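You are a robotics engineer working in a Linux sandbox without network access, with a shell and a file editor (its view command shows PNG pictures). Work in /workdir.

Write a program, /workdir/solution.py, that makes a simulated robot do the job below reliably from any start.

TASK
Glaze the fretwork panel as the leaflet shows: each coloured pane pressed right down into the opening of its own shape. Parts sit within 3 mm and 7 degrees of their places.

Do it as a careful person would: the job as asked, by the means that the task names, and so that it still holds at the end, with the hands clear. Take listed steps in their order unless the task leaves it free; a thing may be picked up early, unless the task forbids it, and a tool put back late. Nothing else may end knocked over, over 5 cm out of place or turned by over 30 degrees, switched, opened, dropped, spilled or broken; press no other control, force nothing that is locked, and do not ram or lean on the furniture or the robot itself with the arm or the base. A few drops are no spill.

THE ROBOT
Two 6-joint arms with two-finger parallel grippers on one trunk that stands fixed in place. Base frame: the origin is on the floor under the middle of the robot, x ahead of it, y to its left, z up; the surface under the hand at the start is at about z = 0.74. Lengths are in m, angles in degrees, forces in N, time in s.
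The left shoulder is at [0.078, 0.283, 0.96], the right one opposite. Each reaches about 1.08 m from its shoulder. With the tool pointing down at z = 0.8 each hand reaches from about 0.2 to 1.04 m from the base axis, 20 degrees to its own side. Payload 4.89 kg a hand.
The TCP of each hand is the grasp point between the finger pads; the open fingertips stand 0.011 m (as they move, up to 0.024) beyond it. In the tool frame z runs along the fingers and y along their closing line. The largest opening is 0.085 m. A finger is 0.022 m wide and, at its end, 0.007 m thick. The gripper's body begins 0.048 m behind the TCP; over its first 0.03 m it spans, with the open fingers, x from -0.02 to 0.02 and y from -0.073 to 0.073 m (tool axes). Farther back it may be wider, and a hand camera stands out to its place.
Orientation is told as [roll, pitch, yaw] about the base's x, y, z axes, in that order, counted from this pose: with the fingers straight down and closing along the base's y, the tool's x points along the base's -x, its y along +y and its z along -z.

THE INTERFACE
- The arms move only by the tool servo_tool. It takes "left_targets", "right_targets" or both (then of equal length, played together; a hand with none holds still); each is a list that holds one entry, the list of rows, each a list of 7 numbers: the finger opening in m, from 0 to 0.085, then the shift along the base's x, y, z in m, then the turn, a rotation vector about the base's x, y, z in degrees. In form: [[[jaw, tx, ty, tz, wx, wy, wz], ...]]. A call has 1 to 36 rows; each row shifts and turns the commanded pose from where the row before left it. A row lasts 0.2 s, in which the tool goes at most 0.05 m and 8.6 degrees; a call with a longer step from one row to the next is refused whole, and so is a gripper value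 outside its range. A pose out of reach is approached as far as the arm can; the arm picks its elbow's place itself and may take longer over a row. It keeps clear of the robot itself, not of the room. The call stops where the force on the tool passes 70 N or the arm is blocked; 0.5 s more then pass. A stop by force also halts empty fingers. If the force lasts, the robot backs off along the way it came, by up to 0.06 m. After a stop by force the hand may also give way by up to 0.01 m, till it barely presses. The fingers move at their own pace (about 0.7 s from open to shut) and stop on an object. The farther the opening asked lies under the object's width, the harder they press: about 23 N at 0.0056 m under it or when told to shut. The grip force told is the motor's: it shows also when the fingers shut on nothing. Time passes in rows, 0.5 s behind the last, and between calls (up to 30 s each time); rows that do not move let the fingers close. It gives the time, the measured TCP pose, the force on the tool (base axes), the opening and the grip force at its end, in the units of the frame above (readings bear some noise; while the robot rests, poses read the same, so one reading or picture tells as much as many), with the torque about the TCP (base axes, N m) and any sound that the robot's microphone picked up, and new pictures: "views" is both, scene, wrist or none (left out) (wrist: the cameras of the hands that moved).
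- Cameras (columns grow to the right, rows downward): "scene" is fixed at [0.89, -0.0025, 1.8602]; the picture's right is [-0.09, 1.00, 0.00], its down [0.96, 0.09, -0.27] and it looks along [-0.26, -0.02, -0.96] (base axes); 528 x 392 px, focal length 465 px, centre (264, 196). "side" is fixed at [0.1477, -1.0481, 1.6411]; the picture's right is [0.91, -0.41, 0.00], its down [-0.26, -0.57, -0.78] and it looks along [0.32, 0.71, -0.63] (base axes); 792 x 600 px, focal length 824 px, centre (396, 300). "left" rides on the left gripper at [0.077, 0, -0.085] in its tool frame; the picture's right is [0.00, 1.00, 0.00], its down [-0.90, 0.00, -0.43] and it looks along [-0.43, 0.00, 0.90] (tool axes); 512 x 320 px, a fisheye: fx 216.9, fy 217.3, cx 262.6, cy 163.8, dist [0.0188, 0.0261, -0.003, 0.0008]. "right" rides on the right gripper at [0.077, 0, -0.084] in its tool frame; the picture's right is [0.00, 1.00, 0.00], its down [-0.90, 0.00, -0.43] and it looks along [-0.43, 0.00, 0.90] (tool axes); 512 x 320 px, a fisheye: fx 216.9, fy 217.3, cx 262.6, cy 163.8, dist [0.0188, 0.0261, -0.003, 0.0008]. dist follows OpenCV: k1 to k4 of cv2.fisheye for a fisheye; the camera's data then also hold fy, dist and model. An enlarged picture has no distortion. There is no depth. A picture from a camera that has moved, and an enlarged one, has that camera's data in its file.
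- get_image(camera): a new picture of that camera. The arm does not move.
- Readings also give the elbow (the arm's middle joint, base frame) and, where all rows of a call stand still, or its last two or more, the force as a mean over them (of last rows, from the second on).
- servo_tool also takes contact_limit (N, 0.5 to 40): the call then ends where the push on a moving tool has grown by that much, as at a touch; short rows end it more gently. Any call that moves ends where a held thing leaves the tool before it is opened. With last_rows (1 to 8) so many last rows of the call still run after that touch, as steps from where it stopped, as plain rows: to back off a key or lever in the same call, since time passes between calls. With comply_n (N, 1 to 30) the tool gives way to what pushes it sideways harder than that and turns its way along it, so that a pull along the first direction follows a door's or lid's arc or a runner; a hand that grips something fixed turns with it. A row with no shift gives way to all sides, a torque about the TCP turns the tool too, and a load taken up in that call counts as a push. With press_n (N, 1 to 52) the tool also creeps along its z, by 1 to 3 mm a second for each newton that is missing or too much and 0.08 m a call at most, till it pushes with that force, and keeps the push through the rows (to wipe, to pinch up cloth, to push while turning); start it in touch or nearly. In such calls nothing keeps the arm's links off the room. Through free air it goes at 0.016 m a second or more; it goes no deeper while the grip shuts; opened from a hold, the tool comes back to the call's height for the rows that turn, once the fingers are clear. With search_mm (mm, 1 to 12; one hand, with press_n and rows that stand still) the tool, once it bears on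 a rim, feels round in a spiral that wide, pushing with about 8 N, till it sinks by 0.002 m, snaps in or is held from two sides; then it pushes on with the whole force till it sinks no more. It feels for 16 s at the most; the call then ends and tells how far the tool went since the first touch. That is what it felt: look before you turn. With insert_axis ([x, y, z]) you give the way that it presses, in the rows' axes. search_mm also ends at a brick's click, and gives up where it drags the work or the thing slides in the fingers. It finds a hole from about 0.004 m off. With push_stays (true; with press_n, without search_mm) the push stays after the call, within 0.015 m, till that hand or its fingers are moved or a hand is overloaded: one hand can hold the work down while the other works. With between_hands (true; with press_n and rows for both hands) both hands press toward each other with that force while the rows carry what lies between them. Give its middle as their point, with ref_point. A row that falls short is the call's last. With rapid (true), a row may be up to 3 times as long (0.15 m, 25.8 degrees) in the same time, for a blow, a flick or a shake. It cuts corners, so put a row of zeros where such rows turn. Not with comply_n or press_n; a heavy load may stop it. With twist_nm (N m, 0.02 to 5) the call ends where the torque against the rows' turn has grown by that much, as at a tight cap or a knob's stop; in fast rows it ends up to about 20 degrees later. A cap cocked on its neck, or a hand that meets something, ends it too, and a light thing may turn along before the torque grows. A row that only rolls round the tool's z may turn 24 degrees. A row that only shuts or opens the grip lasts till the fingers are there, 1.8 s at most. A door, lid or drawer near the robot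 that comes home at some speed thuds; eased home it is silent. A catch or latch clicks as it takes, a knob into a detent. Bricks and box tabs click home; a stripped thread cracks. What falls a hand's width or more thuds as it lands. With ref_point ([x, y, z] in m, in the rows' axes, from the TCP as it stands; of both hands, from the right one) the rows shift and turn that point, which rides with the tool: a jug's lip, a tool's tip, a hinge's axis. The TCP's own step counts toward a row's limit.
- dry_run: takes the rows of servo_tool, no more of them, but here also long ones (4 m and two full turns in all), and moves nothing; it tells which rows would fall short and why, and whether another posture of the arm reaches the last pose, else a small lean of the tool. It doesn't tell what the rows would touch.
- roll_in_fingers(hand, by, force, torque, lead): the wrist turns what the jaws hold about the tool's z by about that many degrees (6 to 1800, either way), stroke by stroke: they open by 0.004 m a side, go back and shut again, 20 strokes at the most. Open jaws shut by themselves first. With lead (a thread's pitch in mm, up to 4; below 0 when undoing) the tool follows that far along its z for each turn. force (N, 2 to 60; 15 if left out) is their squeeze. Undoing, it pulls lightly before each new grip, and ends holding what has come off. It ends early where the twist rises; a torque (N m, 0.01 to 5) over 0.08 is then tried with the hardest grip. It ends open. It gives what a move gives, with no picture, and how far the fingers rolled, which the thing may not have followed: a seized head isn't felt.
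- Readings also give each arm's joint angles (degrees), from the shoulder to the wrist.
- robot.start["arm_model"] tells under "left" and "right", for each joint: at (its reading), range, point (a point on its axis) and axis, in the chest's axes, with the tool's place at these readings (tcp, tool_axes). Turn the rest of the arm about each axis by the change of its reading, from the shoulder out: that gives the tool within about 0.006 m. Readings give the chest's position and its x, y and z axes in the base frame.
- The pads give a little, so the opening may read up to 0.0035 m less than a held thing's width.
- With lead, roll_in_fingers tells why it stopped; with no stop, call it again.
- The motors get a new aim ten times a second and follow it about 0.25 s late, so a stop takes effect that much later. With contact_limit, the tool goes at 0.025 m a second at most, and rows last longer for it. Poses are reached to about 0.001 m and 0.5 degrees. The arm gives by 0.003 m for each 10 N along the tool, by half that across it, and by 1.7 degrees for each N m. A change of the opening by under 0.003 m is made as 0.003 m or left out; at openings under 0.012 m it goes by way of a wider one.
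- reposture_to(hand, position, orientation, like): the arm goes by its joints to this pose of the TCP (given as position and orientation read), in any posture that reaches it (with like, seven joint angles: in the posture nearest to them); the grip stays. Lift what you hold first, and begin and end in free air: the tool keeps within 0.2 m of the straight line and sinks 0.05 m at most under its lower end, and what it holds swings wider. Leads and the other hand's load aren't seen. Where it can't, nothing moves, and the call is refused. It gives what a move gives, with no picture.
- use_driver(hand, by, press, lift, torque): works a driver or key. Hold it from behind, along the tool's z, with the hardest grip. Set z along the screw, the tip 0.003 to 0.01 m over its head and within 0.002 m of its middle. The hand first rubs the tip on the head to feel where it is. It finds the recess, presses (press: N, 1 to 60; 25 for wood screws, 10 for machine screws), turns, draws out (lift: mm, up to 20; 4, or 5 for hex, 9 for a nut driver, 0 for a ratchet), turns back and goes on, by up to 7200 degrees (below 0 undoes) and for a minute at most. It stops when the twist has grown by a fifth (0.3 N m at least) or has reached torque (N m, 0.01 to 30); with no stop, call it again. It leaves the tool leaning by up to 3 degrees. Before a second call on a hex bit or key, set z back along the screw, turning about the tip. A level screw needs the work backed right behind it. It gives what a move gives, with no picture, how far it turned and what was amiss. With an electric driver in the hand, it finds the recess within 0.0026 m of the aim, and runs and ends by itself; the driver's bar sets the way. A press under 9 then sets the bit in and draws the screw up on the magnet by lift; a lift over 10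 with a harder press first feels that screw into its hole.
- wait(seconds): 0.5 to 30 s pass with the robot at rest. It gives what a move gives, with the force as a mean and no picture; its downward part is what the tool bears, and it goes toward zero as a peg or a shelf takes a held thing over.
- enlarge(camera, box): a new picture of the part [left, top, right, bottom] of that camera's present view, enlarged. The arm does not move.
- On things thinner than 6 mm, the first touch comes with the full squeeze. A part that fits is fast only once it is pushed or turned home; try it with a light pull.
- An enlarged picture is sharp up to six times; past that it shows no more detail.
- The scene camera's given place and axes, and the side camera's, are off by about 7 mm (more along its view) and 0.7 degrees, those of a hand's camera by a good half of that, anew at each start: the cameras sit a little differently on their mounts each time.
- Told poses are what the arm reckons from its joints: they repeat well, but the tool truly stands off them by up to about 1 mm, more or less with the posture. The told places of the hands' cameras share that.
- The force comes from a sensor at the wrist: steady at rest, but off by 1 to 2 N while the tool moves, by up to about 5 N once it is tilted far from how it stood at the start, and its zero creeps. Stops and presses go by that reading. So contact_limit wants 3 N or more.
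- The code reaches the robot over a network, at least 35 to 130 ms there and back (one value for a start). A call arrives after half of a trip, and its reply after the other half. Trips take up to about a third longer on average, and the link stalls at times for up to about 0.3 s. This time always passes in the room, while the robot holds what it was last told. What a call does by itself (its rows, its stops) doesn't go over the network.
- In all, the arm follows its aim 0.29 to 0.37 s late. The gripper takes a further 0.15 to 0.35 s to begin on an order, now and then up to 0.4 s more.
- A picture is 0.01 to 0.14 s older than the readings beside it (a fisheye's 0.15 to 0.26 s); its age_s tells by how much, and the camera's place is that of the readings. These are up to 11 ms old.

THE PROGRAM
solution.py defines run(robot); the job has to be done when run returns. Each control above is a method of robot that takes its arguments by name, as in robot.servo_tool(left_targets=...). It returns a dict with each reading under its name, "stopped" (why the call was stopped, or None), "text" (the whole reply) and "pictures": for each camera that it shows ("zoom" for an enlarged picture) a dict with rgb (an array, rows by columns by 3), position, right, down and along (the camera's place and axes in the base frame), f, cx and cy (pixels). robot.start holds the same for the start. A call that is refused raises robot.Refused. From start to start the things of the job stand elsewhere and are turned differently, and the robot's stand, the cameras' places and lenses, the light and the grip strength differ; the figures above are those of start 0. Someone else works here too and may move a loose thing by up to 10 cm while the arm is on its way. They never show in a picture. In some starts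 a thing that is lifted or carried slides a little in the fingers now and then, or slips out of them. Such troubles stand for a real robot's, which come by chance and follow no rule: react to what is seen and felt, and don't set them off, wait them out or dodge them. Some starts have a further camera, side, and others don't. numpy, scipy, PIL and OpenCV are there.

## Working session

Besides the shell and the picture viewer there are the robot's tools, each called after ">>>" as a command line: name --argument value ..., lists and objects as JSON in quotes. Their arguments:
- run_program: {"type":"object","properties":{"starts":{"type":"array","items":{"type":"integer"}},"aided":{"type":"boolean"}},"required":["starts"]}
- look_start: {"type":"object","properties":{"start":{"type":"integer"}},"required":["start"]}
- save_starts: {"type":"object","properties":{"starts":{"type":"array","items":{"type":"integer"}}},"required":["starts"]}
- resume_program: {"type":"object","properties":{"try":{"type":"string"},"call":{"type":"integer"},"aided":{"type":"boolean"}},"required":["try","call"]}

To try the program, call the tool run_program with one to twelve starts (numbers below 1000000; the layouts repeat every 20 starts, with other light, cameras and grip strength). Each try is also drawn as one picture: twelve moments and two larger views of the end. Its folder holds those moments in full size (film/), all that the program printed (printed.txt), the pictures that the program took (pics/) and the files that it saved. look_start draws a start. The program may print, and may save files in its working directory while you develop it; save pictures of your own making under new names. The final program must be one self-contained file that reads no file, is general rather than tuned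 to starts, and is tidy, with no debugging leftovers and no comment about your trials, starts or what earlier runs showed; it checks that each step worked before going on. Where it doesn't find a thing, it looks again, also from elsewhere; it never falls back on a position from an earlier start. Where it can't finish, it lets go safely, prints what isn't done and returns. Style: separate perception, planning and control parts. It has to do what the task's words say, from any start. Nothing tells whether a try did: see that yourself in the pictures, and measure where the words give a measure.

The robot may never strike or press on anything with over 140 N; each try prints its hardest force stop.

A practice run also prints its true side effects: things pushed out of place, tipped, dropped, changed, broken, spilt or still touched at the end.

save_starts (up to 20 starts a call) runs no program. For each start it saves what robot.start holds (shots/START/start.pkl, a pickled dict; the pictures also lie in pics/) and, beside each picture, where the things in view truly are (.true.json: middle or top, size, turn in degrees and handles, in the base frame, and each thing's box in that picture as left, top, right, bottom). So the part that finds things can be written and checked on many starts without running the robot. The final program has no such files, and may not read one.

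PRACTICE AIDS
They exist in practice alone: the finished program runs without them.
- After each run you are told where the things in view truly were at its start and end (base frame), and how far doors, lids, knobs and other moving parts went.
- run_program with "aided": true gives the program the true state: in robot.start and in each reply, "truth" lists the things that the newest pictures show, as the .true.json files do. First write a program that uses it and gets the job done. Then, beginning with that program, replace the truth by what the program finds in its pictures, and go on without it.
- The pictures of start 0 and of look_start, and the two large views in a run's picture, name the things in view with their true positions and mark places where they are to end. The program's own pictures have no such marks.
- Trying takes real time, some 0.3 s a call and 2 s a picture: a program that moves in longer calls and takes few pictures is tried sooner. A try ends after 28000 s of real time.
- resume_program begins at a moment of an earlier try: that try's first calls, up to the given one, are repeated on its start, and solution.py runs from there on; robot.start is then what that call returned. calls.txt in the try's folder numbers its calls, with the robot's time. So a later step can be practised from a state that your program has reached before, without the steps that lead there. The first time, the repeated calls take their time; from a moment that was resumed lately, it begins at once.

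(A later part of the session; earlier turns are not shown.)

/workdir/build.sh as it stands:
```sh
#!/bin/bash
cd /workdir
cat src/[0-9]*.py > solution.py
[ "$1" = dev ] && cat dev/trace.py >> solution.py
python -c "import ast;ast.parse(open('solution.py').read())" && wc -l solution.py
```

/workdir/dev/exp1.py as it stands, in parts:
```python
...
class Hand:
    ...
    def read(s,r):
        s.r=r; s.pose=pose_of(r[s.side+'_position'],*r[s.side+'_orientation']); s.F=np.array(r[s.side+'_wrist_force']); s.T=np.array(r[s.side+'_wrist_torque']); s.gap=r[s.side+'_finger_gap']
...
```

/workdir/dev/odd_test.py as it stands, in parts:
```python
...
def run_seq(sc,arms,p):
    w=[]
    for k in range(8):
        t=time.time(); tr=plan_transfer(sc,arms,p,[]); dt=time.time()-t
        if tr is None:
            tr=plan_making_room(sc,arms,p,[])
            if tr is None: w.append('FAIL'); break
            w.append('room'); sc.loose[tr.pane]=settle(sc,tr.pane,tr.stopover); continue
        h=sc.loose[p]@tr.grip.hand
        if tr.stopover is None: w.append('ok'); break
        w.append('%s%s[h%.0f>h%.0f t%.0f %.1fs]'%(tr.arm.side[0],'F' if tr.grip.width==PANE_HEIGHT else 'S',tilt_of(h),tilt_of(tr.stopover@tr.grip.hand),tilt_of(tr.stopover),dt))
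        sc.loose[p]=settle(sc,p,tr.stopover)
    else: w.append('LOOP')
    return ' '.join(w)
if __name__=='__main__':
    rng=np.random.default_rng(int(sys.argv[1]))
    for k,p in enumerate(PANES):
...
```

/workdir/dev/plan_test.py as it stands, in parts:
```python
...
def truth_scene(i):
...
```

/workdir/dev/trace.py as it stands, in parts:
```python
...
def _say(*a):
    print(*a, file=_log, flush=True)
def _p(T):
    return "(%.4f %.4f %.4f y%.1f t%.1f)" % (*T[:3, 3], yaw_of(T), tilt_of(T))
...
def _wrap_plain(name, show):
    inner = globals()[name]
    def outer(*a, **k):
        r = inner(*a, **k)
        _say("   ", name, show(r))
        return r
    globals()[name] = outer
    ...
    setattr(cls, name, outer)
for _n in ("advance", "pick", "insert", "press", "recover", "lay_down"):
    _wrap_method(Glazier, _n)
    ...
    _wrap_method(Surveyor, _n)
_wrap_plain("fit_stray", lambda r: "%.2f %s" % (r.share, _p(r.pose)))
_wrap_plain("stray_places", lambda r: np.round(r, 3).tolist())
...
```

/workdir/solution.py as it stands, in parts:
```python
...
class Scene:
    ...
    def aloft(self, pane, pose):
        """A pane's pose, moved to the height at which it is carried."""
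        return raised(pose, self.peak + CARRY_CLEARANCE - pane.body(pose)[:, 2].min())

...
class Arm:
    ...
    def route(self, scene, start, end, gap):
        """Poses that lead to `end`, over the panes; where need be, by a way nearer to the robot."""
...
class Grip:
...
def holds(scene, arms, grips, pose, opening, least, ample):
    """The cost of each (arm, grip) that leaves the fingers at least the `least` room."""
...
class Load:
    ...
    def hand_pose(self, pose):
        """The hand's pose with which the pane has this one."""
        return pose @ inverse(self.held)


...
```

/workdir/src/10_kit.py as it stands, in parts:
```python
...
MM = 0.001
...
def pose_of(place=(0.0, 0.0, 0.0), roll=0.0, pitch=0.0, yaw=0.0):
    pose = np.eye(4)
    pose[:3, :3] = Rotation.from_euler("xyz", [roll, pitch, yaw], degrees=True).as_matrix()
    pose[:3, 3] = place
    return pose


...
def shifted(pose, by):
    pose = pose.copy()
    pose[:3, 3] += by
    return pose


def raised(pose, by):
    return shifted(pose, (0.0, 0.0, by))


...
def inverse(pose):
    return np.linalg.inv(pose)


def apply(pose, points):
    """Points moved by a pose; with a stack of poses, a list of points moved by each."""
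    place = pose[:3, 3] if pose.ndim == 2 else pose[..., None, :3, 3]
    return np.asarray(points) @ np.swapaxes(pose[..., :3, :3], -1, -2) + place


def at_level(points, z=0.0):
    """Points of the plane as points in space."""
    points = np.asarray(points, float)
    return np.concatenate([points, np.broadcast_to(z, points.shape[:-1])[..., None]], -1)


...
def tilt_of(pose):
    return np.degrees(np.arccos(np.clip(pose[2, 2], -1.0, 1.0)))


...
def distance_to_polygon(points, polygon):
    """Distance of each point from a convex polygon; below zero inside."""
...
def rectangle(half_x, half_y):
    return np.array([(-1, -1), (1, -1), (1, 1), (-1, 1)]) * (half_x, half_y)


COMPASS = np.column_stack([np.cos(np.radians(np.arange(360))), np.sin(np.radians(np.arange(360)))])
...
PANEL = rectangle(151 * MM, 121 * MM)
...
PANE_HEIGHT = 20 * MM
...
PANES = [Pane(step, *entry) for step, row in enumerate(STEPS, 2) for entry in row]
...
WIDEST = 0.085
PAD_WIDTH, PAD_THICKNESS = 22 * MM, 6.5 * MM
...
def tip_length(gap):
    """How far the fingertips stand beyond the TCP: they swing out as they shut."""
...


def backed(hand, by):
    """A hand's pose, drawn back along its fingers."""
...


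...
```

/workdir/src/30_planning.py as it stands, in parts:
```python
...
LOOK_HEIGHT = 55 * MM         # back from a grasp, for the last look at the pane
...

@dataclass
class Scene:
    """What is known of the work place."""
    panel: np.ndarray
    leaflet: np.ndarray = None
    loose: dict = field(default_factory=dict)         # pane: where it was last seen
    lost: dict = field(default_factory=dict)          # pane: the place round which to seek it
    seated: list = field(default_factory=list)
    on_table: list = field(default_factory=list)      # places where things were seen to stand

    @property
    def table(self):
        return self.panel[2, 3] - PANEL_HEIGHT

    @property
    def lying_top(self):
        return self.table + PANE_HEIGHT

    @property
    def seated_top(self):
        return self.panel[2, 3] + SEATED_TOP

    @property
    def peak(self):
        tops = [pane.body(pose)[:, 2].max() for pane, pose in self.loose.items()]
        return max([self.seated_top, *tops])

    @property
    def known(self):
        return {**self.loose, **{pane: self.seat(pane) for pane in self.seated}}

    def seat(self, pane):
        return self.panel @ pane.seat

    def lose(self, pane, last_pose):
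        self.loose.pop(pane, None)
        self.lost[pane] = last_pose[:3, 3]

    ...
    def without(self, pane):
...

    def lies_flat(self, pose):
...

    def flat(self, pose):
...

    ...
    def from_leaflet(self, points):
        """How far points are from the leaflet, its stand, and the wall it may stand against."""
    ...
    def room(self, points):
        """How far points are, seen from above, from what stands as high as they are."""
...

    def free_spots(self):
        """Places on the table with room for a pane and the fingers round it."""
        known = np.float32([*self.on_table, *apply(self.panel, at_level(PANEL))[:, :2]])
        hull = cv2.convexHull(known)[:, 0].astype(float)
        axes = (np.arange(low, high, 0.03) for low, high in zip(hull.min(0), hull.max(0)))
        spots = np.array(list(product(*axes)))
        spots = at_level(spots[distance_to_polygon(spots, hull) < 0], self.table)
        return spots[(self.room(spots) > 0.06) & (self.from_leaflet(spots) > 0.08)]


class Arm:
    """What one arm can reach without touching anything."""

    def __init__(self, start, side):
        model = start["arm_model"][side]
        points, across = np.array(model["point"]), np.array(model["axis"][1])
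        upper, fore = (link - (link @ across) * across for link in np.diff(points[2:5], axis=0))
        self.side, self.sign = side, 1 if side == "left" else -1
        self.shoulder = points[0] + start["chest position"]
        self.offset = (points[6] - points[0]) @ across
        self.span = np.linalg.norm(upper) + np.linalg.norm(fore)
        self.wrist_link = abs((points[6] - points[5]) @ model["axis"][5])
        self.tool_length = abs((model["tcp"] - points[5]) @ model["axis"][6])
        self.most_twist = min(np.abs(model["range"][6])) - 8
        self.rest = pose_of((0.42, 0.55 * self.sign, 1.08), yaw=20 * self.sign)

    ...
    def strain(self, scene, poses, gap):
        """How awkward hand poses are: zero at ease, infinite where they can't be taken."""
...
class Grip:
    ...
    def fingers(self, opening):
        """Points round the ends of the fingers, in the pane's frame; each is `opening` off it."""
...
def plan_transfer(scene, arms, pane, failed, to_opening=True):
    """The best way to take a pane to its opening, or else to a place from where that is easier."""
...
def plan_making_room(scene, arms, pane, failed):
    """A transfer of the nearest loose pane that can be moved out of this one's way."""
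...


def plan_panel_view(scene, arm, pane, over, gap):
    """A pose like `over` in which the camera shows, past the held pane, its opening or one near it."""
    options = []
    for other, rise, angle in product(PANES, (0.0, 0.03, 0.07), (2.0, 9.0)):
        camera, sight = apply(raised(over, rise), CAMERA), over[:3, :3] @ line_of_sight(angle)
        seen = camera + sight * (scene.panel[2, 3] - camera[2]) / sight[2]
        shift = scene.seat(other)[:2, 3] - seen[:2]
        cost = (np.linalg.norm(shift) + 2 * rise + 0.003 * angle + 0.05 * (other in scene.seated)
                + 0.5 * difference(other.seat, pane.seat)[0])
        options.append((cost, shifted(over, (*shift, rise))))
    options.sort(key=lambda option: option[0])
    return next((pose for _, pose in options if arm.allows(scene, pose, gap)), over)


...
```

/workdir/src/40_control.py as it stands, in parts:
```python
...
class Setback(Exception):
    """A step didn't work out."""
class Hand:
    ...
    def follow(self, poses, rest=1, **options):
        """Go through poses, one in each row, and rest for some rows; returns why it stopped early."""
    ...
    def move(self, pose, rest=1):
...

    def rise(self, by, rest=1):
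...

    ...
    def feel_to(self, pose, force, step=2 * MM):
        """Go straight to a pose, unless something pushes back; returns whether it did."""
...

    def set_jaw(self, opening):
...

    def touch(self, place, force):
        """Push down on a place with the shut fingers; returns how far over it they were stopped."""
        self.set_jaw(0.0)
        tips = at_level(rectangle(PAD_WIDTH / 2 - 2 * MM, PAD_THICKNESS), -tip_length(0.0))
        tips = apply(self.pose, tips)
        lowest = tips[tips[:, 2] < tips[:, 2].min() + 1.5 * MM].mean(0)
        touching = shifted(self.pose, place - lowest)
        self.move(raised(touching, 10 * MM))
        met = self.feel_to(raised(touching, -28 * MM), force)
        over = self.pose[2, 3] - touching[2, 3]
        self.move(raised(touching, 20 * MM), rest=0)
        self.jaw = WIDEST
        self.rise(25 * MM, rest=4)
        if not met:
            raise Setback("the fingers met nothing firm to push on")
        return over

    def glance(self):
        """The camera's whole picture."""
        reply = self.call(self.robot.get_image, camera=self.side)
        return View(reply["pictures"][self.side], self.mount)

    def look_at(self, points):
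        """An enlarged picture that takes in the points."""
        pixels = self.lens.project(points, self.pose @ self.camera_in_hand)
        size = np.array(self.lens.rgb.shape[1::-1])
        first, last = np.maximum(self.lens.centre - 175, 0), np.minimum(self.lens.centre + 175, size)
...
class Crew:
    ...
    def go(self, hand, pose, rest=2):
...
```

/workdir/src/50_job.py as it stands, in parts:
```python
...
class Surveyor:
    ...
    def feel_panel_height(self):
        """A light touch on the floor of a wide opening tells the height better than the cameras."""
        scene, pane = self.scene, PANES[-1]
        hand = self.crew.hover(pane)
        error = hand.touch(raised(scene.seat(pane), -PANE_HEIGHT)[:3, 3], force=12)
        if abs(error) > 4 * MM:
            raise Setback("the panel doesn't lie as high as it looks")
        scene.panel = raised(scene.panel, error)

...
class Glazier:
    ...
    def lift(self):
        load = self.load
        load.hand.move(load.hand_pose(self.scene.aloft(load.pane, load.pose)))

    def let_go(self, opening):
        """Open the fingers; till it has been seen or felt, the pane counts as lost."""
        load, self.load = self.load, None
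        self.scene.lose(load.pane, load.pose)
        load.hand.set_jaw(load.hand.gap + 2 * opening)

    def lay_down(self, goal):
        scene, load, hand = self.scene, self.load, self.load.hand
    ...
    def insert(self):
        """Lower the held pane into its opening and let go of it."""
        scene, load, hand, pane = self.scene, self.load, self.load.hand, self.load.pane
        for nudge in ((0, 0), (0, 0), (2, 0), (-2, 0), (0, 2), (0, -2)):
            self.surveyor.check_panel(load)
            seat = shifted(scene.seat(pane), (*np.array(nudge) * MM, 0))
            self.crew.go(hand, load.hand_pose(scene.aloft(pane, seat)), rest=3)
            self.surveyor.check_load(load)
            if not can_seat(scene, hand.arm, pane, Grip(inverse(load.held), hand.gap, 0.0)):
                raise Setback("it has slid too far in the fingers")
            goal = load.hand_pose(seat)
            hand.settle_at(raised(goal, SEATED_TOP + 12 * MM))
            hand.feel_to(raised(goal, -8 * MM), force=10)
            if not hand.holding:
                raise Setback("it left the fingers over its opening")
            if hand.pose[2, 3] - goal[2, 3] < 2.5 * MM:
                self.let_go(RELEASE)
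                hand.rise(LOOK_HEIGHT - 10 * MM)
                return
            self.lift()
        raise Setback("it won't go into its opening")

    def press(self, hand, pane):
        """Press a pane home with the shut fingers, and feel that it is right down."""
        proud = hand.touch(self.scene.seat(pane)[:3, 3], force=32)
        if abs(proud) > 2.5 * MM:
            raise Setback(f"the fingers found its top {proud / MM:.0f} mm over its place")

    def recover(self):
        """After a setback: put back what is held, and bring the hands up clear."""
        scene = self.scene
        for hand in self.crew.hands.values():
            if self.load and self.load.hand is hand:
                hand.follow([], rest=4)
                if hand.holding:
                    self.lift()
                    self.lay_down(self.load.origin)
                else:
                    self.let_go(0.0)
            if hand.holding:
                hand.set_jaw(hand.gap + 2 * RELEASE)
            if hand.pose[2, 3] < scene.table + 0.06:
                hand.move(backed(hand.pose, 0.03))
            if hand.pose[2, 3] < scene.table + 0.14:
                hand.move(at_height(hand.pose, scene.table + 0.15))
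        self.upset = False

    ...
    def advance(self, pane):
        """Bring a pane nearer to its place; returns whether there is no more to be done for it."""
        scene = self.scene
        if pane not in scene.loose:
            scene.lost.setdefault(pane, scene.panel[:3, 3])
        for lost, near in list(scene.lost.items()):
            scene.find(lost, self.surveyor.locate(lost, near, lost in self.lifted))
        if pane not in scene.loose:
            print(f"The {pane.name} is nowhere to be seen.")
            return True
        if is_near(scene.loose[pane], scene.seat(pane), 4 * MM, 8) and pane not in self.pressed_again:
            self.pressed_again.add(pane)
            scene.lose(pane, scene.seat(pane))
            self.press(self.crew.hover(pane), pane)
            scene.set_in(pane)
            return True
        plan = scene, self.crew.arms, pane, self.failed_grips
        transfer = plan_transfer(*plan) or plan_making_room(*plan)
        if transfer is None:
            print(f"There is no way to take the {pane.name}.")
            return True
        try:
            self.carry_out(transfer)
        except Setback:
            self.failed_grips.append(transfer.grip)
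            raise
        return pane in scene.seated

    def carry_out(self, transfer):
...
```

>>> run_program --starts '[107,106,119]' --aided true

```text
start 107: the program ran to its end; ended at 1665 s after 794 calls; force stops 0; side effects: none; picture: runs/013_start107/film.png
truly, at the start (base frame, m): fretwork panel middle [0.77, -0.103, 0.752], turned -88.0 degrees; blue pane middle [0.78, -0.312, 0.75], turned -147.0 degrees; yellow pane middle [0.961, -0.382, 0.75], turned -105.0 degrees; teal pane middle [0.591, -0.431, 0.75], turned -118.0 degrees; pink pane middle [0.632, 0.237, 0.75], turned -88.0 degrees; teal pane middle [0.759, -0.406, 0.75], turned -83.0 degrees; pink pane middle [0.754, 0.312, 0.75], turned 87.0 degrees; blue pane middle [0.872, -0.31, 0.75], turned -30.0 degrees; yellow pane middle [0.651, -0.521, 0.75], turned -119.0 degrees; yellow pane middle [0.678, 0.125, 0.75], turned -104.0 degrees; blue pane middle [0.765, 0.211, 0.75], turned -60.0 degrees; pink pane middle [0.947, 0.231, 0.75], turned -122.0 degrees; teal pane middle [0.87, 0.11, 0.75], turned -169.0 degrees; pink pane middle [0.841, -0.457, 0.75], turned -92.0 degrees; teal pane middle [0.859, 0.301, 0.75], turned -100.0 degrees; yellow pane middle [0.786, 0.115, 0.75], turned -120.0 degrees
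truly, at the end (base frame, m): fretwork panel middle [0.77, -0.103, 0.752], turned -88.0 degrees; blue pane middle [0.683, -0.007, 0.766], turned -87.0 degrees; yellow pane middle [0.687, -0.087, 0.766], turned -88.0 degrees; teal pane middle [0.686, -0.166, 0.766], turned -88.0 degrees; pink pane middle [0.685, -0.225, 0.766], turned -88.0 degrees; teal pane middle [0.738, -0.002, 0.766], turned -88.0 degrees; pink pane middle [0.744, -0.086, 0.766], turned -88.0 degrees; blue pane middle [0.75, -0.159, 0.766], turned -87.0 degrees; yellow pane middle [0.746, -0.218, 0.766], turned -88.0 degrees; yellow pane middle [0.811, 0.004, 0.766], turned -88.0 degrees; blue pane middle [0.789, -0.065, 0.766], turned -88.0 degrees; pink pane middle [0.806, -0.144, 0.766], turned -87.0 degrees; teal pane middle [0.809, -0.216, 0.766], turned -88.0 degrees; pink pane middle [0.852, 0.017, 0.766], turned -88.0 degrees; teal pane middle [0.85, -0.049, 0.766], turned -88.0 degrees; yellow pane middle [0.848, -0.121, 0.766], turned -88.0 degrees
The pink pane of step 3: injected drop 1.
The blue pane of step 3: injected drop 3.
The yellow pane of step 4: injected drop 0.
The pink pane of step 4: injected drop 1.
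The teal pane of step 4: injected drop 0.
The pink pane of step 5: injected drop 0.
The teal pane of step 5: injected drop 0.
The yellow pane of step 5: injected drop 0.
The yellow pane of step 5: the fingers didn't shut on it.
All panes are pressed into their openings.

start 106: the program ran to its end; ended at 2269 s after 1012 calls; force stops 0; side effects: none; picture: runs/013_start106/film.png
truly, at the start (base frame, m): fretwork panel middle [0.856, -0.003, 0.752], turned -92.0 degrees; blue pane middle [0.825, -0.214, 0.75], turned -148.0 degrees; yellow pane middle [1.022, -0.281, 0.75], turned -78.0 degrees; teal pane middle [0.695, -0.283, 0.75], turned -120.0 degrees; pink pane middle [0.715, 0.363, 0.75], turned -70.0 degrees; teal pane middle [0.841, -0.323, 0.75], turned -89.0 degrees; pink pane middle [0.737, 0.456, 0.75], turned -66.0 degrees; blue pane middle [0.946, -0.218, 0.75], turned -4.0 degrees; yellow pane middle [0.692, -0.397, 0.75], turned -108.0 degrees; yellow pane middle [0.661, 0.127, 0.75], turned -74.0 degrees; blue pane middle [0.831, 0.329, 0.75], turned -55.0 degrees; pink pane middle [0.942, 0.321, 0.75], turned -104.0 degrees; teal pane middle [0.947, 0.215, 0.75], turned -145.0 degrees; pink pane middle [0.93, -0.37, 0.75], turned -26.0 degrees; teal pane middle [0.87, 0.433, 0.75], turned -102.0 degrees; yellow pane middle [0.828, 0.221, 0.75], turned -129.0 degrees
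truly, at the end (base frame, m): fretwork panel middle [0.856, -0.003, 0.752], turned -92.0 degrees; blue pane middle [0.775, 0.101, 0.766], turned -92.0 degrees; yellow pane middle [0.774, 0.019, 0.766], turned -92.0 degrees; teal pane middle [0.768, -0.06, 0.766], turned -91.0 degrees; pink pane middle [0.763, -0.119, 0.766], turned -92.0 degrees; teal pane middle [0.831, 0.1, 0.766], turned -92.0 degrees; pink pane middle [0.831, 0.015, 0.766], turned -92.0 degrees; blue pane middle [0.832, -0.058, 0.766], turned -92.0 degrees; yellow pane middle [0.825, -0.117, 0.766], turned -92.0 degrees; yellow pane middle [0.903, 0.101, 0.766], turned -92.0 degrees; blue pane middle [0.878, 0.033, 0.766], turned -92.0 degrees; pink pane middle [0.889, -0.046, 0.766], turned -92.0 degrees; teal pane middle [0.885, -0.118, 0.766], turned -92.0 degrees; pink pane middle [0.946, 0.11, 0.766], turned -92.0 degrees; teal pane middle [0.938, 0.045, 0.766], turned -92.0 degrees; yellow pane middle [0.932, -0.027, 0.766], turned -92.0 degrees
The pink pane of step 2: injected drop 0.
The teal pane of step 3: injected drop 0.
The pink pane of step 3: injected drop 0.
The blue pane of step 3: injected drop 0.
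The yellow pane of step 4: injected drop 2.
The pink pane of step 4: injected drop 0.
The teal pane of step 4: injected drop 0.
The pink pane of step 5: injected drop 0.
The teal pane of step 5: injected drop 3.
The yellow pane of step 5: injected drop 0.
The blue pane of step 5: injected drop 0.
All panes are pressed into their openings.

start 119: the program ran to its end; ended at 1365 s after 658 calls; force stops 0; side effects: none; picture: runs/013_start119/film.png
truly, at the start (base frame, m): fretwork panel middle [0.81, -0.043, 0.752], turned -88.0 degrees; blue pane middle [0.774, -0.26, 0.75], turned -149.0 degrees; yellow pane middle [0.888, -0.345, 0.75], turned -52.0 degrees; teal pane middle [0.623, -0.318, 0.75], turned -69.0 degrees; pink pane middle [0.685, 0.258, 0.75], turned -77.0 degrees; teal pane middle [0.755, -0.361, 0.75], turned -95.0 degrees; pink pane middle [0.588, 0.369, 0.75], turned -35.0 degrees; blue pane middle [0.874, -0.263, 0.75], turned -9.0 degrees; yellow pane middle [0.578, -0.415, 0.75], turned -100.0 degrees; yellow pane middle [0.615, 0.166, 0.75], turned -80.0 degrees; blue pane middle [0.8, 0.29, 0.75], turned -73.0 degrees; pink pane middle [0.934, 0.277, 0.75], turned -131.0 degrees; teal pane middle [0.865, 0.183, 0.75], turned -180.0 degrees; pink pane middle [0.68, -0.453, 0.75], turned 13.0 degrees; teal pane middle [0.799, 0.412, 0.75], turned -147.0 degrees; yellow pane middle [0.781, 0.176, 0.75], turned -121.0 degrees
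truly, at the end (base frame, m): fretwork panel middle [0.81, -0.043, 0.752], turned -88.0 degrees; blue pane middle [0.723, 0.055, 0.766], turned -88.0 degrees; yellow pane middle [0.727, -0.026, 0.766], turned -88.0 degrees; teal pane middle [0.725, -0.105, 0.766], turned -88.0 degrees; pink pane middle [0.724, -0.164, 0.766], turned -89.0 degrees; teal pane middle [0.778, 0.058, 0.766], turned -88.0 degrees; pink pane middle [0.783, -0.027, 0.766], turned -88.0 degrees; blue pane middle [0.788, -0.099, 0.766], turned -88.0 degrees; yellow pane middle [0.785, -0.159, 0.766], turned -88.0 degrees; yellow pane middle [0.851, 0.065, 0.766], turned -88.0 degrees; blue pane middle [0.829, -0.006, 0.766], turned -88.0 degrees; pink pane middle [0.844, -0.083, 0.766], turned -88.0 degrees; teal pane middle [0.847, -0.156, 0.766], turned -88.0 degrees; pink pane middle [0.892, 0.076, 0.766], turned -88.0 degrees; teal pane middle [0.889, 0.01, 0.766], turned -88.0 degrees; yellow pane middle [0.888, -0.062, 0.766], turned -88.0 degrees
The pink pane of step 3: stopped in row 5 (left hand): the held thing left the tool; the commanded pose is now the measured one.
The blue pane of step 3: injected drop 1.
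The yellow pane of step 4: injected drop 0.
The blue pane of step 4: injected drop 0.
The teal pane of step 4: injected drop 2.
The pink pane of step 5: injected drop 3.
The pink pane of step 5: stopped in row 5 (left hand): the held thing left the tool; the commanded pose is now the measured one.
The blue pane of step 5: injected drop 0.
All panes are pressed into their openings.
```

```bash
cd /workdir; cat > dev/story.py <<'EOF'
import sys,re
for run in sys.argv[1:]:
    print('==',run); line=''
    for l in open(run+'/trace.txt'):
        w=l.split()
        if not w: continue
        if w[0]=='advance':
            if w[-1]!=line.split(' ')[0]:
                if 'SET' in line or 'ex' in line: print(line)
                line=w[-1]+' '
        elif w[0]=='INJECT': line+='INJ '
        elif w[0]=='SETBACK' and w[2]=='advance' and 'injected' not in l: line+='SET(%s) '%' '.join(w[3:])[:60]
        elif w[0]=='find_panes': line+='s '
        elif w[0]=='fit_stray': line+='ex%s/z%.0f/%s '%(w[1],float(w[4])*1000-740,w[6][:-1].split('.')[0])
        elif w[0]=='plan_transfer': line+=('P(None) ' if w[1]=='None' else 'P(%s%s) '%(w[1][2],'' if w[-1].startswith('False') else '>'+w[-1].split('.')[0]))
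        elif w[0]=='fit_lying_pane' and float(w[2])<0.9: line+='ly%s '%w[2]
        elif w[0]=='fit_held_pane' and float(w[2])<0.75: line+='held%s '%w[2]
        elif w[0]=='touch' and abs(float(w[2]))>1.2: line+='touch%s '%w[2]
        elif w[0]=='inspect': line+='inspect '
        elif w[0]=='is_seated' and w[2]=='False' and 'inspect' in line: line+='SET-doubt%s '%w[1]
    if 'SET' in line or 'ex' in line: print(line)
EOF
python dev/story.py runs/013_*
```

```text
== runs/013_start106
#3 P(r>t0) P(l) ly0.81 INJ s ex0.83/z21/t161 P(l>t180) s ex0.80/z-0/t178 P(l>t102) s ex0.96/z16/t92 P(l>t45) ly0.57 s ex0.75/z20/t1 P(l) ly0.80 
#4 P(l) INJ s ex0.84/z43/t1 P(r>t0) s ex0.90/z20/t1 P(r) 
#5 P(l) INJ s ex0.87/z40/t91 P(l>t0) ly0.82 s ex0.76/z21/t0 P(r) 
#6 P(l) INJ s ex0.76/z44/t0 P(r>t0) ly0.82 s ex0.90/z21/t1 P(l) 
#8 P(r) INJ s ex0.89/z20/t0 P(r) 
#10 P(l) INJ s ex0.72/z47/t17 P(r>t0) ly0.80 s ex0.72/z19/t0 P(l) 
#11 P(r) INJ s ex0.81/z51/t9 P(r>t0) ly0.84 s ex0.91/z21/t1 P(l) 
#12 P(l) INJ s ex0.86/z21/t164 P(l>t102) ly0.86 s ex0.96/z16/t92 P(r>t45) ly0.86 s ex0.83/z20/t0 P(r) 
#13 P(r) INJ s ex0.97/z0/t179 P(l>t102) s ex0.75/z29/t89 P(l>t0) s ex0.92/z21/t1 P(r) 
#14 P(r) INJ s ex0.75/z56/t0 P(r>t0) ly0.85 s ex0.76/z20/t0 P(r) 
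#15 P(r) INJ s ex0.82/z45/t0 P(l>t0) s ex0.88/z20/t0 P(l) inspect 
== runs/013_start107
#5 P(l) INJ s ex0.74/z31/t27 P(l>t0) s ex0.74/z21/t0 P(r) 
#6 P(l) INJ s ex0.93/z-0/t179 P(l>t102) s ex0.87/z19/t92 P(l>t45) s ex0.97/z20/t0 P(l) touch-1.4 
#8 P(r) INJ s ex0.92/z45/t0 P(r>t0) s ex0.75/z21/t0 P(r) 
#10 P(l) INJ s ex0.71/z20/t0 P(r) 
#11 P(r) INJ s ex0.87/z43/t12 P(r>t0) s ex0.89/z20/t0 P(r) 
#12 P(r) INJ s ex0.75/z58/t0 P(r>t0) ly0.84 s ex0.80/z21/t0 P(r) 
#13 P(r) INJ s ex0.82/z58/t1 P(r>t0) ly0.89 s ex0.95/z21/t0 P(r) 
#14 P(r) INJ s ex0.86/z45/t0 P(l>t0) s ex0.79/z20/t0 P(r) SET(the fingers didn't shut on it) s ex0.75/z20/t0 P(r) 
== runs/013_start119
#5 P(l) SET(stopped in row 5 (left hand): the held thing left the tool; ) s ex0.83/z20/t0 P(l) 
#6 P(l) INJ s ex0.98/z20/t0 P(l) 
#8 P(r) INJ s ex0.18/z38/t69 ex0.64/z56/t0 P(r>t0) ly0.89 s ex0.81/z21/t0 P(r) 
#9 P(r) INJ s ex0.83/z44/t1 P(r>t0) ly0.76 s ex0.85/z20/t0 P(r) 
#11 P(r) INJ s ex0.85/z30/t23 P(r>t0) ly0.88 s ex0.89/z20/t0 P(r) 
#12 P(l) INJ s ex0.76/z20/t0 P(l) SET(stopped in row 5 (left hand): the held thing left the tool; ) s ex0.79/z20/t0 P(l) 
#15 P(r) INJ s ex0.87/z20/t0 P(r) inspect 
```

```bash
cd /workdir; grep -A4 "call 69 " runs/009_start6/trace.txt | cut -c1-120; python - <<'EOF'
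import glob,re
n=0;t=0
for f in sorted(glob.glob('/workdir/runs/01[123]*/trace.txt')):
    L=[l for l in open(f) if ' rows ' in l]
    for i,l in enumerate(L):
        if 'cl 10' in l:
            t+=1
            if 'stopped' not in l:
                n+=1
                if n<4: print(f[14:28],*[x[6:110] for x in L[i-1:i+3]],sep='\n')
print(n,t)
EOF
```

```text
      call 69 l rows 3 cl None t 139.7 [0.9356, -0.0126, 0.814] [0.0, 32.3, 119.7] F [-1.9, 0.8, 0.7] gap 0.0488 left jo
      call 70 l rows 18 cl 10 t 144.0 [0.9359, -0.013, 0.7876] [0.1, 32.5, 119.7] F [-3.4, 0.7, 9.5] gap 0.0488 left joi
      call 71 l rows 5 cl None t 146.6 [0.9359, -0.013, 0.7877] [0.1, 32.4, 119.7] F [-2.0, 0.5, 1.7] gap 0.054 left joi
      call 72 l rows 4 cl None t 148.1 [0.9358, -0.0132, 0.8271] [0.1, 32.4, 119.7] F [-2.5, 0.8, 0.8] gap 0.054 left jo
  press yellow pane of step 2 #1
013_start106/t
call 74 l rows 2 cl None t 154.2 [0.9381, -0.0149, 0.8152] [0.0, 32.0, 119.9] F [-0.4, -0.5, -0.4] gap 0
call 75 l rows 18 cl 10 t 158.5 [0.9382, -0.0152, 0.7895] [0.1, 32.0, 120.0] F [-1.4, -0.4, 9.2] gap 0.0
call 76 l rows 5 cl None t 160.9 [0.9382, -0.0151, 0.7896] [0.1, 32.0, 120.0] F [0.1, -0.6, 0.7] gap 0.0
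call 77 l rows 5 cl None t 162.6 [0.9384, -0.0153, 0.8286] [0.1, 32.0, 120.0] F [-0.8, -0.7, -0.4] gap 0
013_start106/t
call 297 r rows 3 cl None t 676.8 [0.8815, -0.1179, 0.8145] [-0.1, 0.4, -1.6] F [-0.5, 0.6, -0.1] gap 0.
call 298 r rows 18 cl 10 t 681.1 [0.8819, -0.1177, 0.7878] [0.1, 0.0, -1.6] F [0.0, 0.2, 8.7] gap 0.0449
call 299 r rows 5 cl None t 683.5 [0.8819, -0.1176, 0.788] [0.2, 0.1, -1.6] F [-0.4, 1.1, 0.4] gap 0.049
call 300 r rows 5 cl None t 685.2 [0.8816, -0.1177, 0.8269] [0.2, 0.1, -1.6] F [-0.5, 0.6, -0.1] gap 0.0
013_start106/t
call 440 l rows 3 cl None t 1003.1 [0.8766, 0.0348, 0.8103] [0.0, -0.5, 9.9] F [-1.1, -0.3, -1.2] gap 0.
call 441 l rows 18 cl 10 t 1007.4 [0.8774, 0.0345, 0.7846] [-0.2, 0.0, 9.9] F [-0.9, 0.1, 8.5] gap 0.059
call 442 l rows 5 cl None t 1009.8 [0.8774, 0.0344, 0.7847] [-0.2, -0.1, 9.9] F [-0.8, -0.5, -0.3] gap 0
call 443 l rows 5 cl None t 1011.5 [0.8763, 0.0345, 0.8228] [0.0, 0.4, 9.9] F [-0.8, 0.0, 0.1] gap 0.064
9 97
```

```bash
cd /workdir; sed -i 's/hand.feel_to(raised(goal, -8 \* MM), force=10)/hand.feel_to(raised(goal, -14 * MM), force=10)/' src/50_job.py
cat > dev/mc.py <<'EOF'
import sys,copy; sys.path.insert(0,'dev')
exec(open('dev/odd_test.py').read().split("if __name__=='__main__':\n    rng")[0])
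rng=np.random.default_rng(int(sys.argv[1])); N=int(sys.argv[2])
import pickle,os
if os.path.exists('/tmp/scenes.pkl'): raw=pickle.load(open('/tmp/scenes.pkl','rb'))
else:
    raw=[]
    for i in range(20):
        d,sc=truth_scene(i); raw.append(({k:d[k] for k in('arm_model','chest position')},sc.panel,sc.leaflet,{PANES.index(p):T for p,T in sc.loose.items()}))
    pickle.dump(raw,open('/tmp/scenes.pkl','wb'))
def fresh(i,k):
    d,P,L,lo=raw[i]; sc=Scene(P,L,{PANES[j]:T for j,T in lo.items() if j>k}); sc.seated=PANES[:k]; sc.on_table=[T[:2,3] for T in lo.values()]
    return sc,[Arm(d,s) for s in('right','left')]
def clear(sc,p,T):
    pts=apply(T,at_level(p.outline,-5*MM)); return min(sc.room(pts).min(), sc.from_leaflet(pts).min())
for mode in sys.argv[3:]:
    bad=0
    for n in range(N):
        while True:
            i,k=int(rng.integers(20)),int(rng.integers(16)); p=PANES[k]; sc,arms=fresh(i,k); yaw=rng.uniform(0,360)
            ok=False
            for _ in range(400):
                if mode=='side': loc=(rng.choice([-1,1])*rng.uniform(0.16,0.2),rng.uniform(-0.13,0.13)); z=sc.lying_top
                if mode=='back': loc=(rng.uniform(-0.17,0.17),rng.uniform(0.13,0.18)); z=sc.lying_top
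                if mode=='fret': loc=(rng.uniform(-0.14,0.14),rng.uniform(-0.11,0.11)); z=sc.panel[2,3]+0.02
                if mode=='top': loc=(rng.uniform(-0.14,0.14),rng.uniform(-0.11,0.11)); z=sc.seated_top+0.02
                if mode=='pane':
                    if not sc.loose: break
                    xy=list(sc.loose.values())[rng.integers(len(sc.loose))][:2,3]+rng.uniform(-0.07,0.07,2); z=sc.lying_top
                else: xy=apply(sc.panel,np.array([*loc,0]))[:2]
                T=pose_of((*xy,z),yaw=yaw); c=min(sc.room(apply(T,at_level(p.outline,-18*MM))).min(),sc.from_leaflet(apply(T,at_level(p.outline))).min())
                if 0<c and (c<0.003 or mode in('fret','top')): ok=True; break
            if ok: break
        sc.loose[p]=T
        r=run_seq(sc,arms,p)
        if not r.endswith('ok'): bad+=1; print('  ',mode,'L',i,'#',k,np.round(apply(inverse(sc.panel),T[:3,3])[:2],3),r[-60:],flush=True)
    print(mode,bad,'of',N,flush=True)
EOF
time python dev/mc.py 0 100 side back fret top pane
```

```text
   side L 9 # 5 [-0.177  0.061] FAIL
   side L 5 # 10 [0.18  0.127] FAIL
   side L 16 # 0 [0.186 0.074] room room FAIL
   side L 4 # 7 [0.178 0.077] room room FAIL
   side L 8 # 1 [0.189 0.124] room FAIL
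   side L 14 # 0 [ 0.179 -0.11 ] FAIL
   side L 6 # 4 [-0.177 -0.088] FAIL
   side L 15 # 3 [0.173 0.043] room FAIL
   side L 12 # 0 [ 0.189 -0.038] room FAIL
   side L 11 # 13 [-0.188 -0.009] FAIL
   side L 2 # 4 [-0.173  0.08 ] FAIL
   side L 6 # 8 [-0.178 -0.08 ] FAIL
   side L 4 # 0 [-0.18  -0.116] FAIL
   side L 1 # 0 [-0.179  0.063] room room FAIL
side 14 of 100
   back L 0 # 3 [-0.058  0.156] FAIL
   back L 1 # 7 [-0.073  0.149] FAIL
   back L 4 # 0 [0.165 0.136] room FAIL
   back L 2 # 5 [-0.029  0.162] FAIL
   back L 5 # 0 [0.151 0.142] FAIL
   back L 14 # 12 [-0.144  0.177] FAIL
   back L 14 # 10 [-0.029  0.168] FAIL
   back L 18 # 7 [0.002 0.15 ] FAIL
   back L 2 # 8 [-0.148  0.153] FAIL
   back L 19 # 2 [0.169 0.145] FAIL
   back L 5 # 13 [0.015 0.15 ] FAIL
   back L 16 # 3 [0.122 0.14 ] FAIL
   back L 6 # 3 [0.08  0.158] FAIL
   back L 1 # 9 [-0.077  0.152] FAIL
   back L 2 # 5 [0.107 0.153] FAIL
   back L 18 # 15 [-0.061  0.171] FAIL
   back L 1 # 4 [-0.063  0.148] FAIL
   back L 9 # 0 [0.026 0.165] FAIL
   back L 6 # 10 [0.168 0.131] FAIL
   back L 0 # 14 [0.118 0.152] FAIL
   back L 17 # 3 [-0.018  0.163] FAIL
   back L 14 # 1 [-0.107  0.152] FAIL
   back L 14 # 12 [-0.114  0.139] FAIL
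   back L 6 # 6 [0.122 0.152] FAIL
   back L 14 # 0 [0.098 0.151] FAIL
   back L 2 # 2 [0.121 0.156] FAIL
   back L 14 # 6 [-0.111  0.162] FAIL
   back L 16 # 10 [-0.111  0.149] FAIL
   back L 17 # 14 [0.169 0.14 ] FAIL
   back L 0 # 1 [-0.119  0.153] FAIL
   back L 12 # 0 [-0.04   0.151] FAIL
   back L 19 # 5 [-0.165  0.142] FAIL
   back L 10 # 4 [-0.057  0.143] FAIL
   back L 0 # 6 [-0.056  0.154] FAIL
   back L 16 # 13 [0.017 0.177] FAIL
back 35 of 100
fret 0 of 100
top 0 of 100
   pane L 7 # 11 [0.245 0.232] room FAIL
   pane L 4 # 8 [0.182 0.09 ] room room FAIL
pane 2 of 100
real	1m32.407s
user	1m50.600s
sys	0m1.413s
```

```bash
cd /workdir; python - <<'EOF'
p='/workdir/src/30_planning.py'; s=open(p).read()
i=s.index("    def free_spots"); j=s.index("class Arm:")
s=s[:i]+'''    def safe_area(self):
        """A polygon within which there is surely table: round the things seen standing on it."""
        known = np.float32([*self.on_table, *apply(self.panel, at_level(PANEL))[:, :2]])
        return cv2.convexHull(known)[:, 0].astype(float)

    def free_spots(self):
        """Places on the table with room for a pane and the fingers round it."""
        area = self.safe_area()
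        axes = (np.arange(low, high, 0.03) for low, high in zip(area.min(0), area.max(0)))
        spots = np.array(list(product(*axes)))
        spots = at_level(spots[distance_to_polygon(spots, area) < 0], self.table)
        return spots[(self.room(spots) > 0.06) & (self.from_leaflet(spots) > 0.08)]


'''+s[j:]
s=s.replace('''def plan_panel_view(''','''@dataclass
class Drag:
    pane: Pane
    arm: Arm
    hand: np.ndarray            # the hand's pose with the shut fingertips on the pane's top
    shift: np.ndarray


def plan_drag(scene, arms, pane):
    """For a flat pane that no grip fits round: a way to slide it to where there is more room."""
    pose, others = scene.loose[pane], scene.without(pane)
    if not scene.lies_flat(pose):
        return None
    ways = at_level(COMPASS[::15]) @ scene.panel[:3, :3].T
    shifts = ways[:, None] * np.arange(0, 0.25, 0.01)[:, None]
    rims = apply(pose, at_level(pane.outline[::4], -PANE_HEIGHT / 2)) + shifts[:, :, None]
    room = np.minimum(others.room(rims), others.from_leaflet(rims)).min(-1)
    outside = distance_to_polygon((pose[:3, 3] + shifts).reshape(-1, 3)[:, :2], scene.safe_area())
    clear = (room > min(0, room[0, 0]) - 1 * MM) & (outside.reshape(room.shape) < 0.06)
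    gain = np.minimum(room, 0.025) - room[0, 0] - 0.03 * np.linalg.norm(shifts, axis=-1)
    gain = np.where(np.logical_and.accumulate(clear, axis=1), gain, 0.0)
    hands = np.array([backed(pose_of(pose[:3, 3], pitch=lean, yaw=yaw), tip_length(0.0))
                      for lean in range(-45, 46, 15) for yaw in range(0, 360, 30)])
    for best in np.argsort(-gain, axis=None)[:60]:
        if gain.flat[best] < 3 * MM:
            break
        shift = shifts.reshape(-1, 3)[best]
        stages = np.array([pose_of(share * shift + (0, 0, rise)) @ hands
                           for share in (0, 0.5, 1) for rise in (0, LOOK_HEIGHT)])
        costs = np.array([arm.strain(others, stages, 0.0).max(0) - 5 * hands[:, 2, 2] for arm in arms])
        arm, hand = np.unravel_index(costs.argmin(), costs.shape)
        if np.isfinite(costs.min()):
            return Drag(pane, arms[arm], hands[hand], shift)
    return None


def plan_panel_view(''')
open(p,'w').write(s)

p='/workdir/src/40_control.py'; s=open(p).read()
i=s.index("    def touch("); j=s.index("    def glance")
s=s[:i]+'''    def touch(self, place, force):
        """Push down on a place with the shut fingers; returns how far over it they were stopped."""
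        self.set_jaw(0.0)
        tips = at_level(rectangle(PAD_WIDTH / 2 - 2 * MM, PAD_THICKNESS), -tip_length(0.0))
        tips = apply(self.pose, tips)
        lowest = tips[tips[:, 2] < tips[:, 2].min() + 1.5 * MM].mean(0)
        touching = shifted(self.pose, place - lowest)
        self.move(raised(touching, 10 * MM))
        if not self.feel_to(raised(touching, -32 * MM), force):
            raise Setback("the fingers met nothing firm to push on")
        return self.pose[2, 3] - touching[2, 3]

    def wipe(self, shift):
        """From a touch, go sideways while bearing down lightly."""
        bearing = raised(self.pose, -4 * MM)
        path = self.arm.line(bearing, shifted(bearing, shift), 5 * MM)
        stopped = self.follow([bearing, *path, shifted(self.pose, shift)])
        if stopped:
            raise Setback(stopped)

    def lift_off(self):
        self.rise(20 * MM, rest=0)
        self.jaw = WIDEST
        self.rise(25 * MM, rest=4)

'''+s[j:]
open(p,'w').write(s)

p='/workdir/src/50_job.py'; s=open(p).read()
s=s.replace('''force=12)
''','''force=12)
        hand.lift_off()
''')
s=s.replace('''force=32)
''','''force=32)
        hand.lift_off()
''')
s=s.replace('''    def recover(self):''','''    def slide(self, drag):
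        """Slide a pane over the table under the shut fingers."""
        scene, hand = self.scene, self.crew.hands[drag.arm.side]
        pose = scene.loose[drag.pane]
        hand.jaw = 0.0
        self.crew.go(hand, raised(drag.hand, LOOK_HEIGHT))
        scene.lose(drag.pane, shifted(pose, drag.shift))
        if abs(hand.touch(pose[:3, 3], force=5)) > 5 * MM:
            raise Setback("the fingers didn't come down on its top")
        hand.wipe(drag.shift)
        hand.rise(LOOK_HEIGHT)

    def recover(self):''')
s=s.replace('''        plan = scene, self.crew.arms, pane, self.failed_grips
        transfer = plan_transfer(*plan) or plan_making_room(*plan)
        if transfer is None:
            print(f"There is no way to take the {pane.name}.")
            return True
        try:
            self.carry_out(transfer)
        except Setback:
            self.failed_grips.append(transfer.grip)
            raise
        return pane in scene.seated
''','''        plan = plan_next_move(scene, self.crew.arms, pane, self.failed_grips)
        if plan is None:
            print(f"There is no way to take the {pane.name}.")
            return True
        if isinstance(plan, Drag):
            self.slide(plan)
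            return False
        try:
            self.carry_out(plan)
        except Setback:
            self.failed_grips.append(plan.grip)
            raise
        return pane in scene.seated
''')
open(p,'w').write(s)
p='/workdir/src/30_planning.py'; s=open(p).read()
s=s.replace('''def plan_panel_view(''','''def plan_next_move(scene, arms, pane, failed):
    return (plan_transfer(scene, arms, pane, failed) or plan_drag(scene, arms, pane)
            or plan_making_room(scene, arms, pane, failed))


def plan_panel_view(''')
open(p,'w').write(s)
p='/workdir/dev/odd_test.py'; s=open(p).read()
s=s.replace('''tr=plan_transfer(sc,arms,p,[]); dt=time.time()-t
        if tr is None:
            tr=plan_making_room(sc,arms,p,[])
            if tr is None: w.append('FAIL'); break
''','''tr=plan_next_move(sc,arms,p,[]); dt=time.time()-t
        if tr is None: w.append('FAIL'); break
        if isinstance(tr,Drag):
            w.append('drag%.0f/h%.0f'%(np.linalg.norm(tr.shift)*1000,tilt_of(tr.hand))); sc.loose[p]=shifted(sc.loose[p],tr.shift); continue
        if tr.pane is not p:
''')
open(p,'w').write(s)
p='/workdir/dev/mc.py'; s=open(p).read()
s=s.replace("        if not r.endswith('ok')","        if 'drag' in r and r.endswith('ok'): print(' '.join(x for x in r.split() if x[:4] in('drag','room')),end='; ')\n        if not r.endswith('ok')")
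open(p,'w').write(s)
EOF
time python dev/mc.py 0 100 side back pane
```

```text
drag30/h0; drag50/h0; drag70/h0; room drag40/h0; drag60/h0; drag40/h15; drag20/h0; drag70/h0; drag30/h0; drag30/h0; drag90/h0; drag40/h0; drag30/h0; drag170/h15; drag30/h0; drag30/h0; drag70/h0; drag50/h0; drag30/h0; drag70/h0; drag20/h0; side 0 of 100
drag150/h15; drag220/h0; drag10/h0 room drag30/h0; drag40/h15; drag100/h15 room drag20/h0; drag80/h15; drag240/h30; drag200/h30; drag80/h15; drag70/h15; drag220/h30; drag50/h0; drag130/h30; drag230/h0;    back L 2 # 5 [0.107 0.153] FAIL
drag210/h30; drag180/h0;    back L 9 # 0 [0.026 0.165] drag40/h15 FAIL
drag40/h15;    back L 0 # 14 [0.118 0.152] FAIL
drag40/h15;    back L 14 # 1 [-0.107  0.152] FAIL
drag90/h0; drag80/h15; drag70/h30; drag20/h15; drag60/h0; drag110/h15; drag100/h0; drag40/h0; drag100/h15; drag30/h0; drag70/h15; drag30/h0; drag160/h15; drag210/h0; back 4 of 100
drag40/h0; drag80/h15; drag20/h0 room drag20/h0; drag50/h0; drag40/h0; drag30/h0; drag30/h0; drag60/h0; drag60/h0; drag10/h0 drag40/h0; pane 0 of 100
real	0m33.174s
user	0m33.006s
sys	0m0.300s
```

```bash
cd /workdir; python - <<'EOF'
p='/workdir/src/50_job.py'; s=open(p).read()
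old=s[s.index("            if self.load and self.load.hand is hand:"):s.index("            if hand.holding:\n                hand.set_jaw(hand.gap")]
s=s.replace(old,'''            load = self.load
            if load and load.hand is hand:
                hand.follow([], rest=4)
                if hand.holding:
                    self.lift()
                    self.lay_down(load.origin)
                    scene.lose(load.pane, load.origin)
                else:
                    self.let_go(0.0)
''')
open(p,'w').write(s)
p='/workdir/dev/trace.py'; s=open(p).read()
s=s.replace('"recover", "lay_down")','"recover", "lay_down", "slide")')
s=s.replace('''_wrap_plain("fit_stray"''','''_wrap_plain("plan_drag", lambda r: r and (r.arm.side, _p(r.hand), np.round(r.shift, 3).tolist()))
_wrap_plain("fit_stray"''')
open(p,'w').write(s)
p='/workdir/dev/story.py'; s=open(p).read()
s=s.replace("        elif w[0]=='find_panes'","        elif w[0]=='slide': line+='DRAG '\n        elif w[0]=='find_panel' and line: line+='panel%s '%w[1]\n        elif w[0]=='find_panes'")
open(p,'w').write(s)
EOF
cat > dev/exp_drag.py <<'EOF'

_insert = Glazier.insert
_done, _force = set(), set()
def _faulty(self):
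    scene, load = self.scene, self.load
    hand, pane = load.hand, load.pane
    k = PANES.index(pane)
    rng = np.random.default_rng(int(abs(scene.leaflet[0, 3]) * 1e4) % 1000 * 16 + k)
    if pane in _done:
        return _insert(self)
    _done.add(pane)
    if k in (1, 9, 15):
        scene.panel = pose_of((-0.03, rng.choice([-0.06, 0.06]), 0)) @ scene.panel @ pose_of(yaw=rng.uniform(-10, 10))
        _say("  INJECT panel")
        return _insert(self)
    if k % 2 and k not in (3, 7):
        return _insert(self)
    for n in range(3000):
        loc = (rng.choice([-1, 1]) * rng.uniform(0.16, 0.2), rng.uniform(-0.13, 0.13))
        if k in (3, 7, 12) and n < 2500:
            loc = (rng.uniform(-0.17, 0.17), rng.uniform(0.13, 0.18))
        T = pose_of((*apply(scene.panel, np.array([*loc, 0]))[:2], scene.lying_top), yaw=rng.uniform(0, 360))
        c = min(scene.room(apply(T, at_level(pane.outline, -18 * MM))).min(), scene.from_leaflet(apply(T, at_level(pane.outline, -0.02))).min())
        if 0.002 < c < 0.005 and holds(scene, [hand.arm], [Grip(inverse(load.held), hand.gap, 0)], T, 5 * MM, 0.001, 0.002):
            if hand.arm.route(scene, hand.pose, load.hand_pose(scene.aloft(pane, T)), hand.gap):
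                break
    else:
        return _insert(self)
    self.lay_down(T)
    _force.add(pane)
    _say("  INJECT beside", _p(T))
    raise Setback("injected lay")
Glazier.insert = _faulty
_next = plan_next_move
def plan_next_move(scene, arms, pane, failed):
    if pane in _force:
        _force.discard(pane)
        return plan_drag(scene, arms, pane) or _next(scene, arms, pane, failed)
    return _next(scene, arms, pane, failed)
EOF
./build.sh dev; cat dev/exp_drag.py >> solution.py
```

```text
1995 solution.py
```

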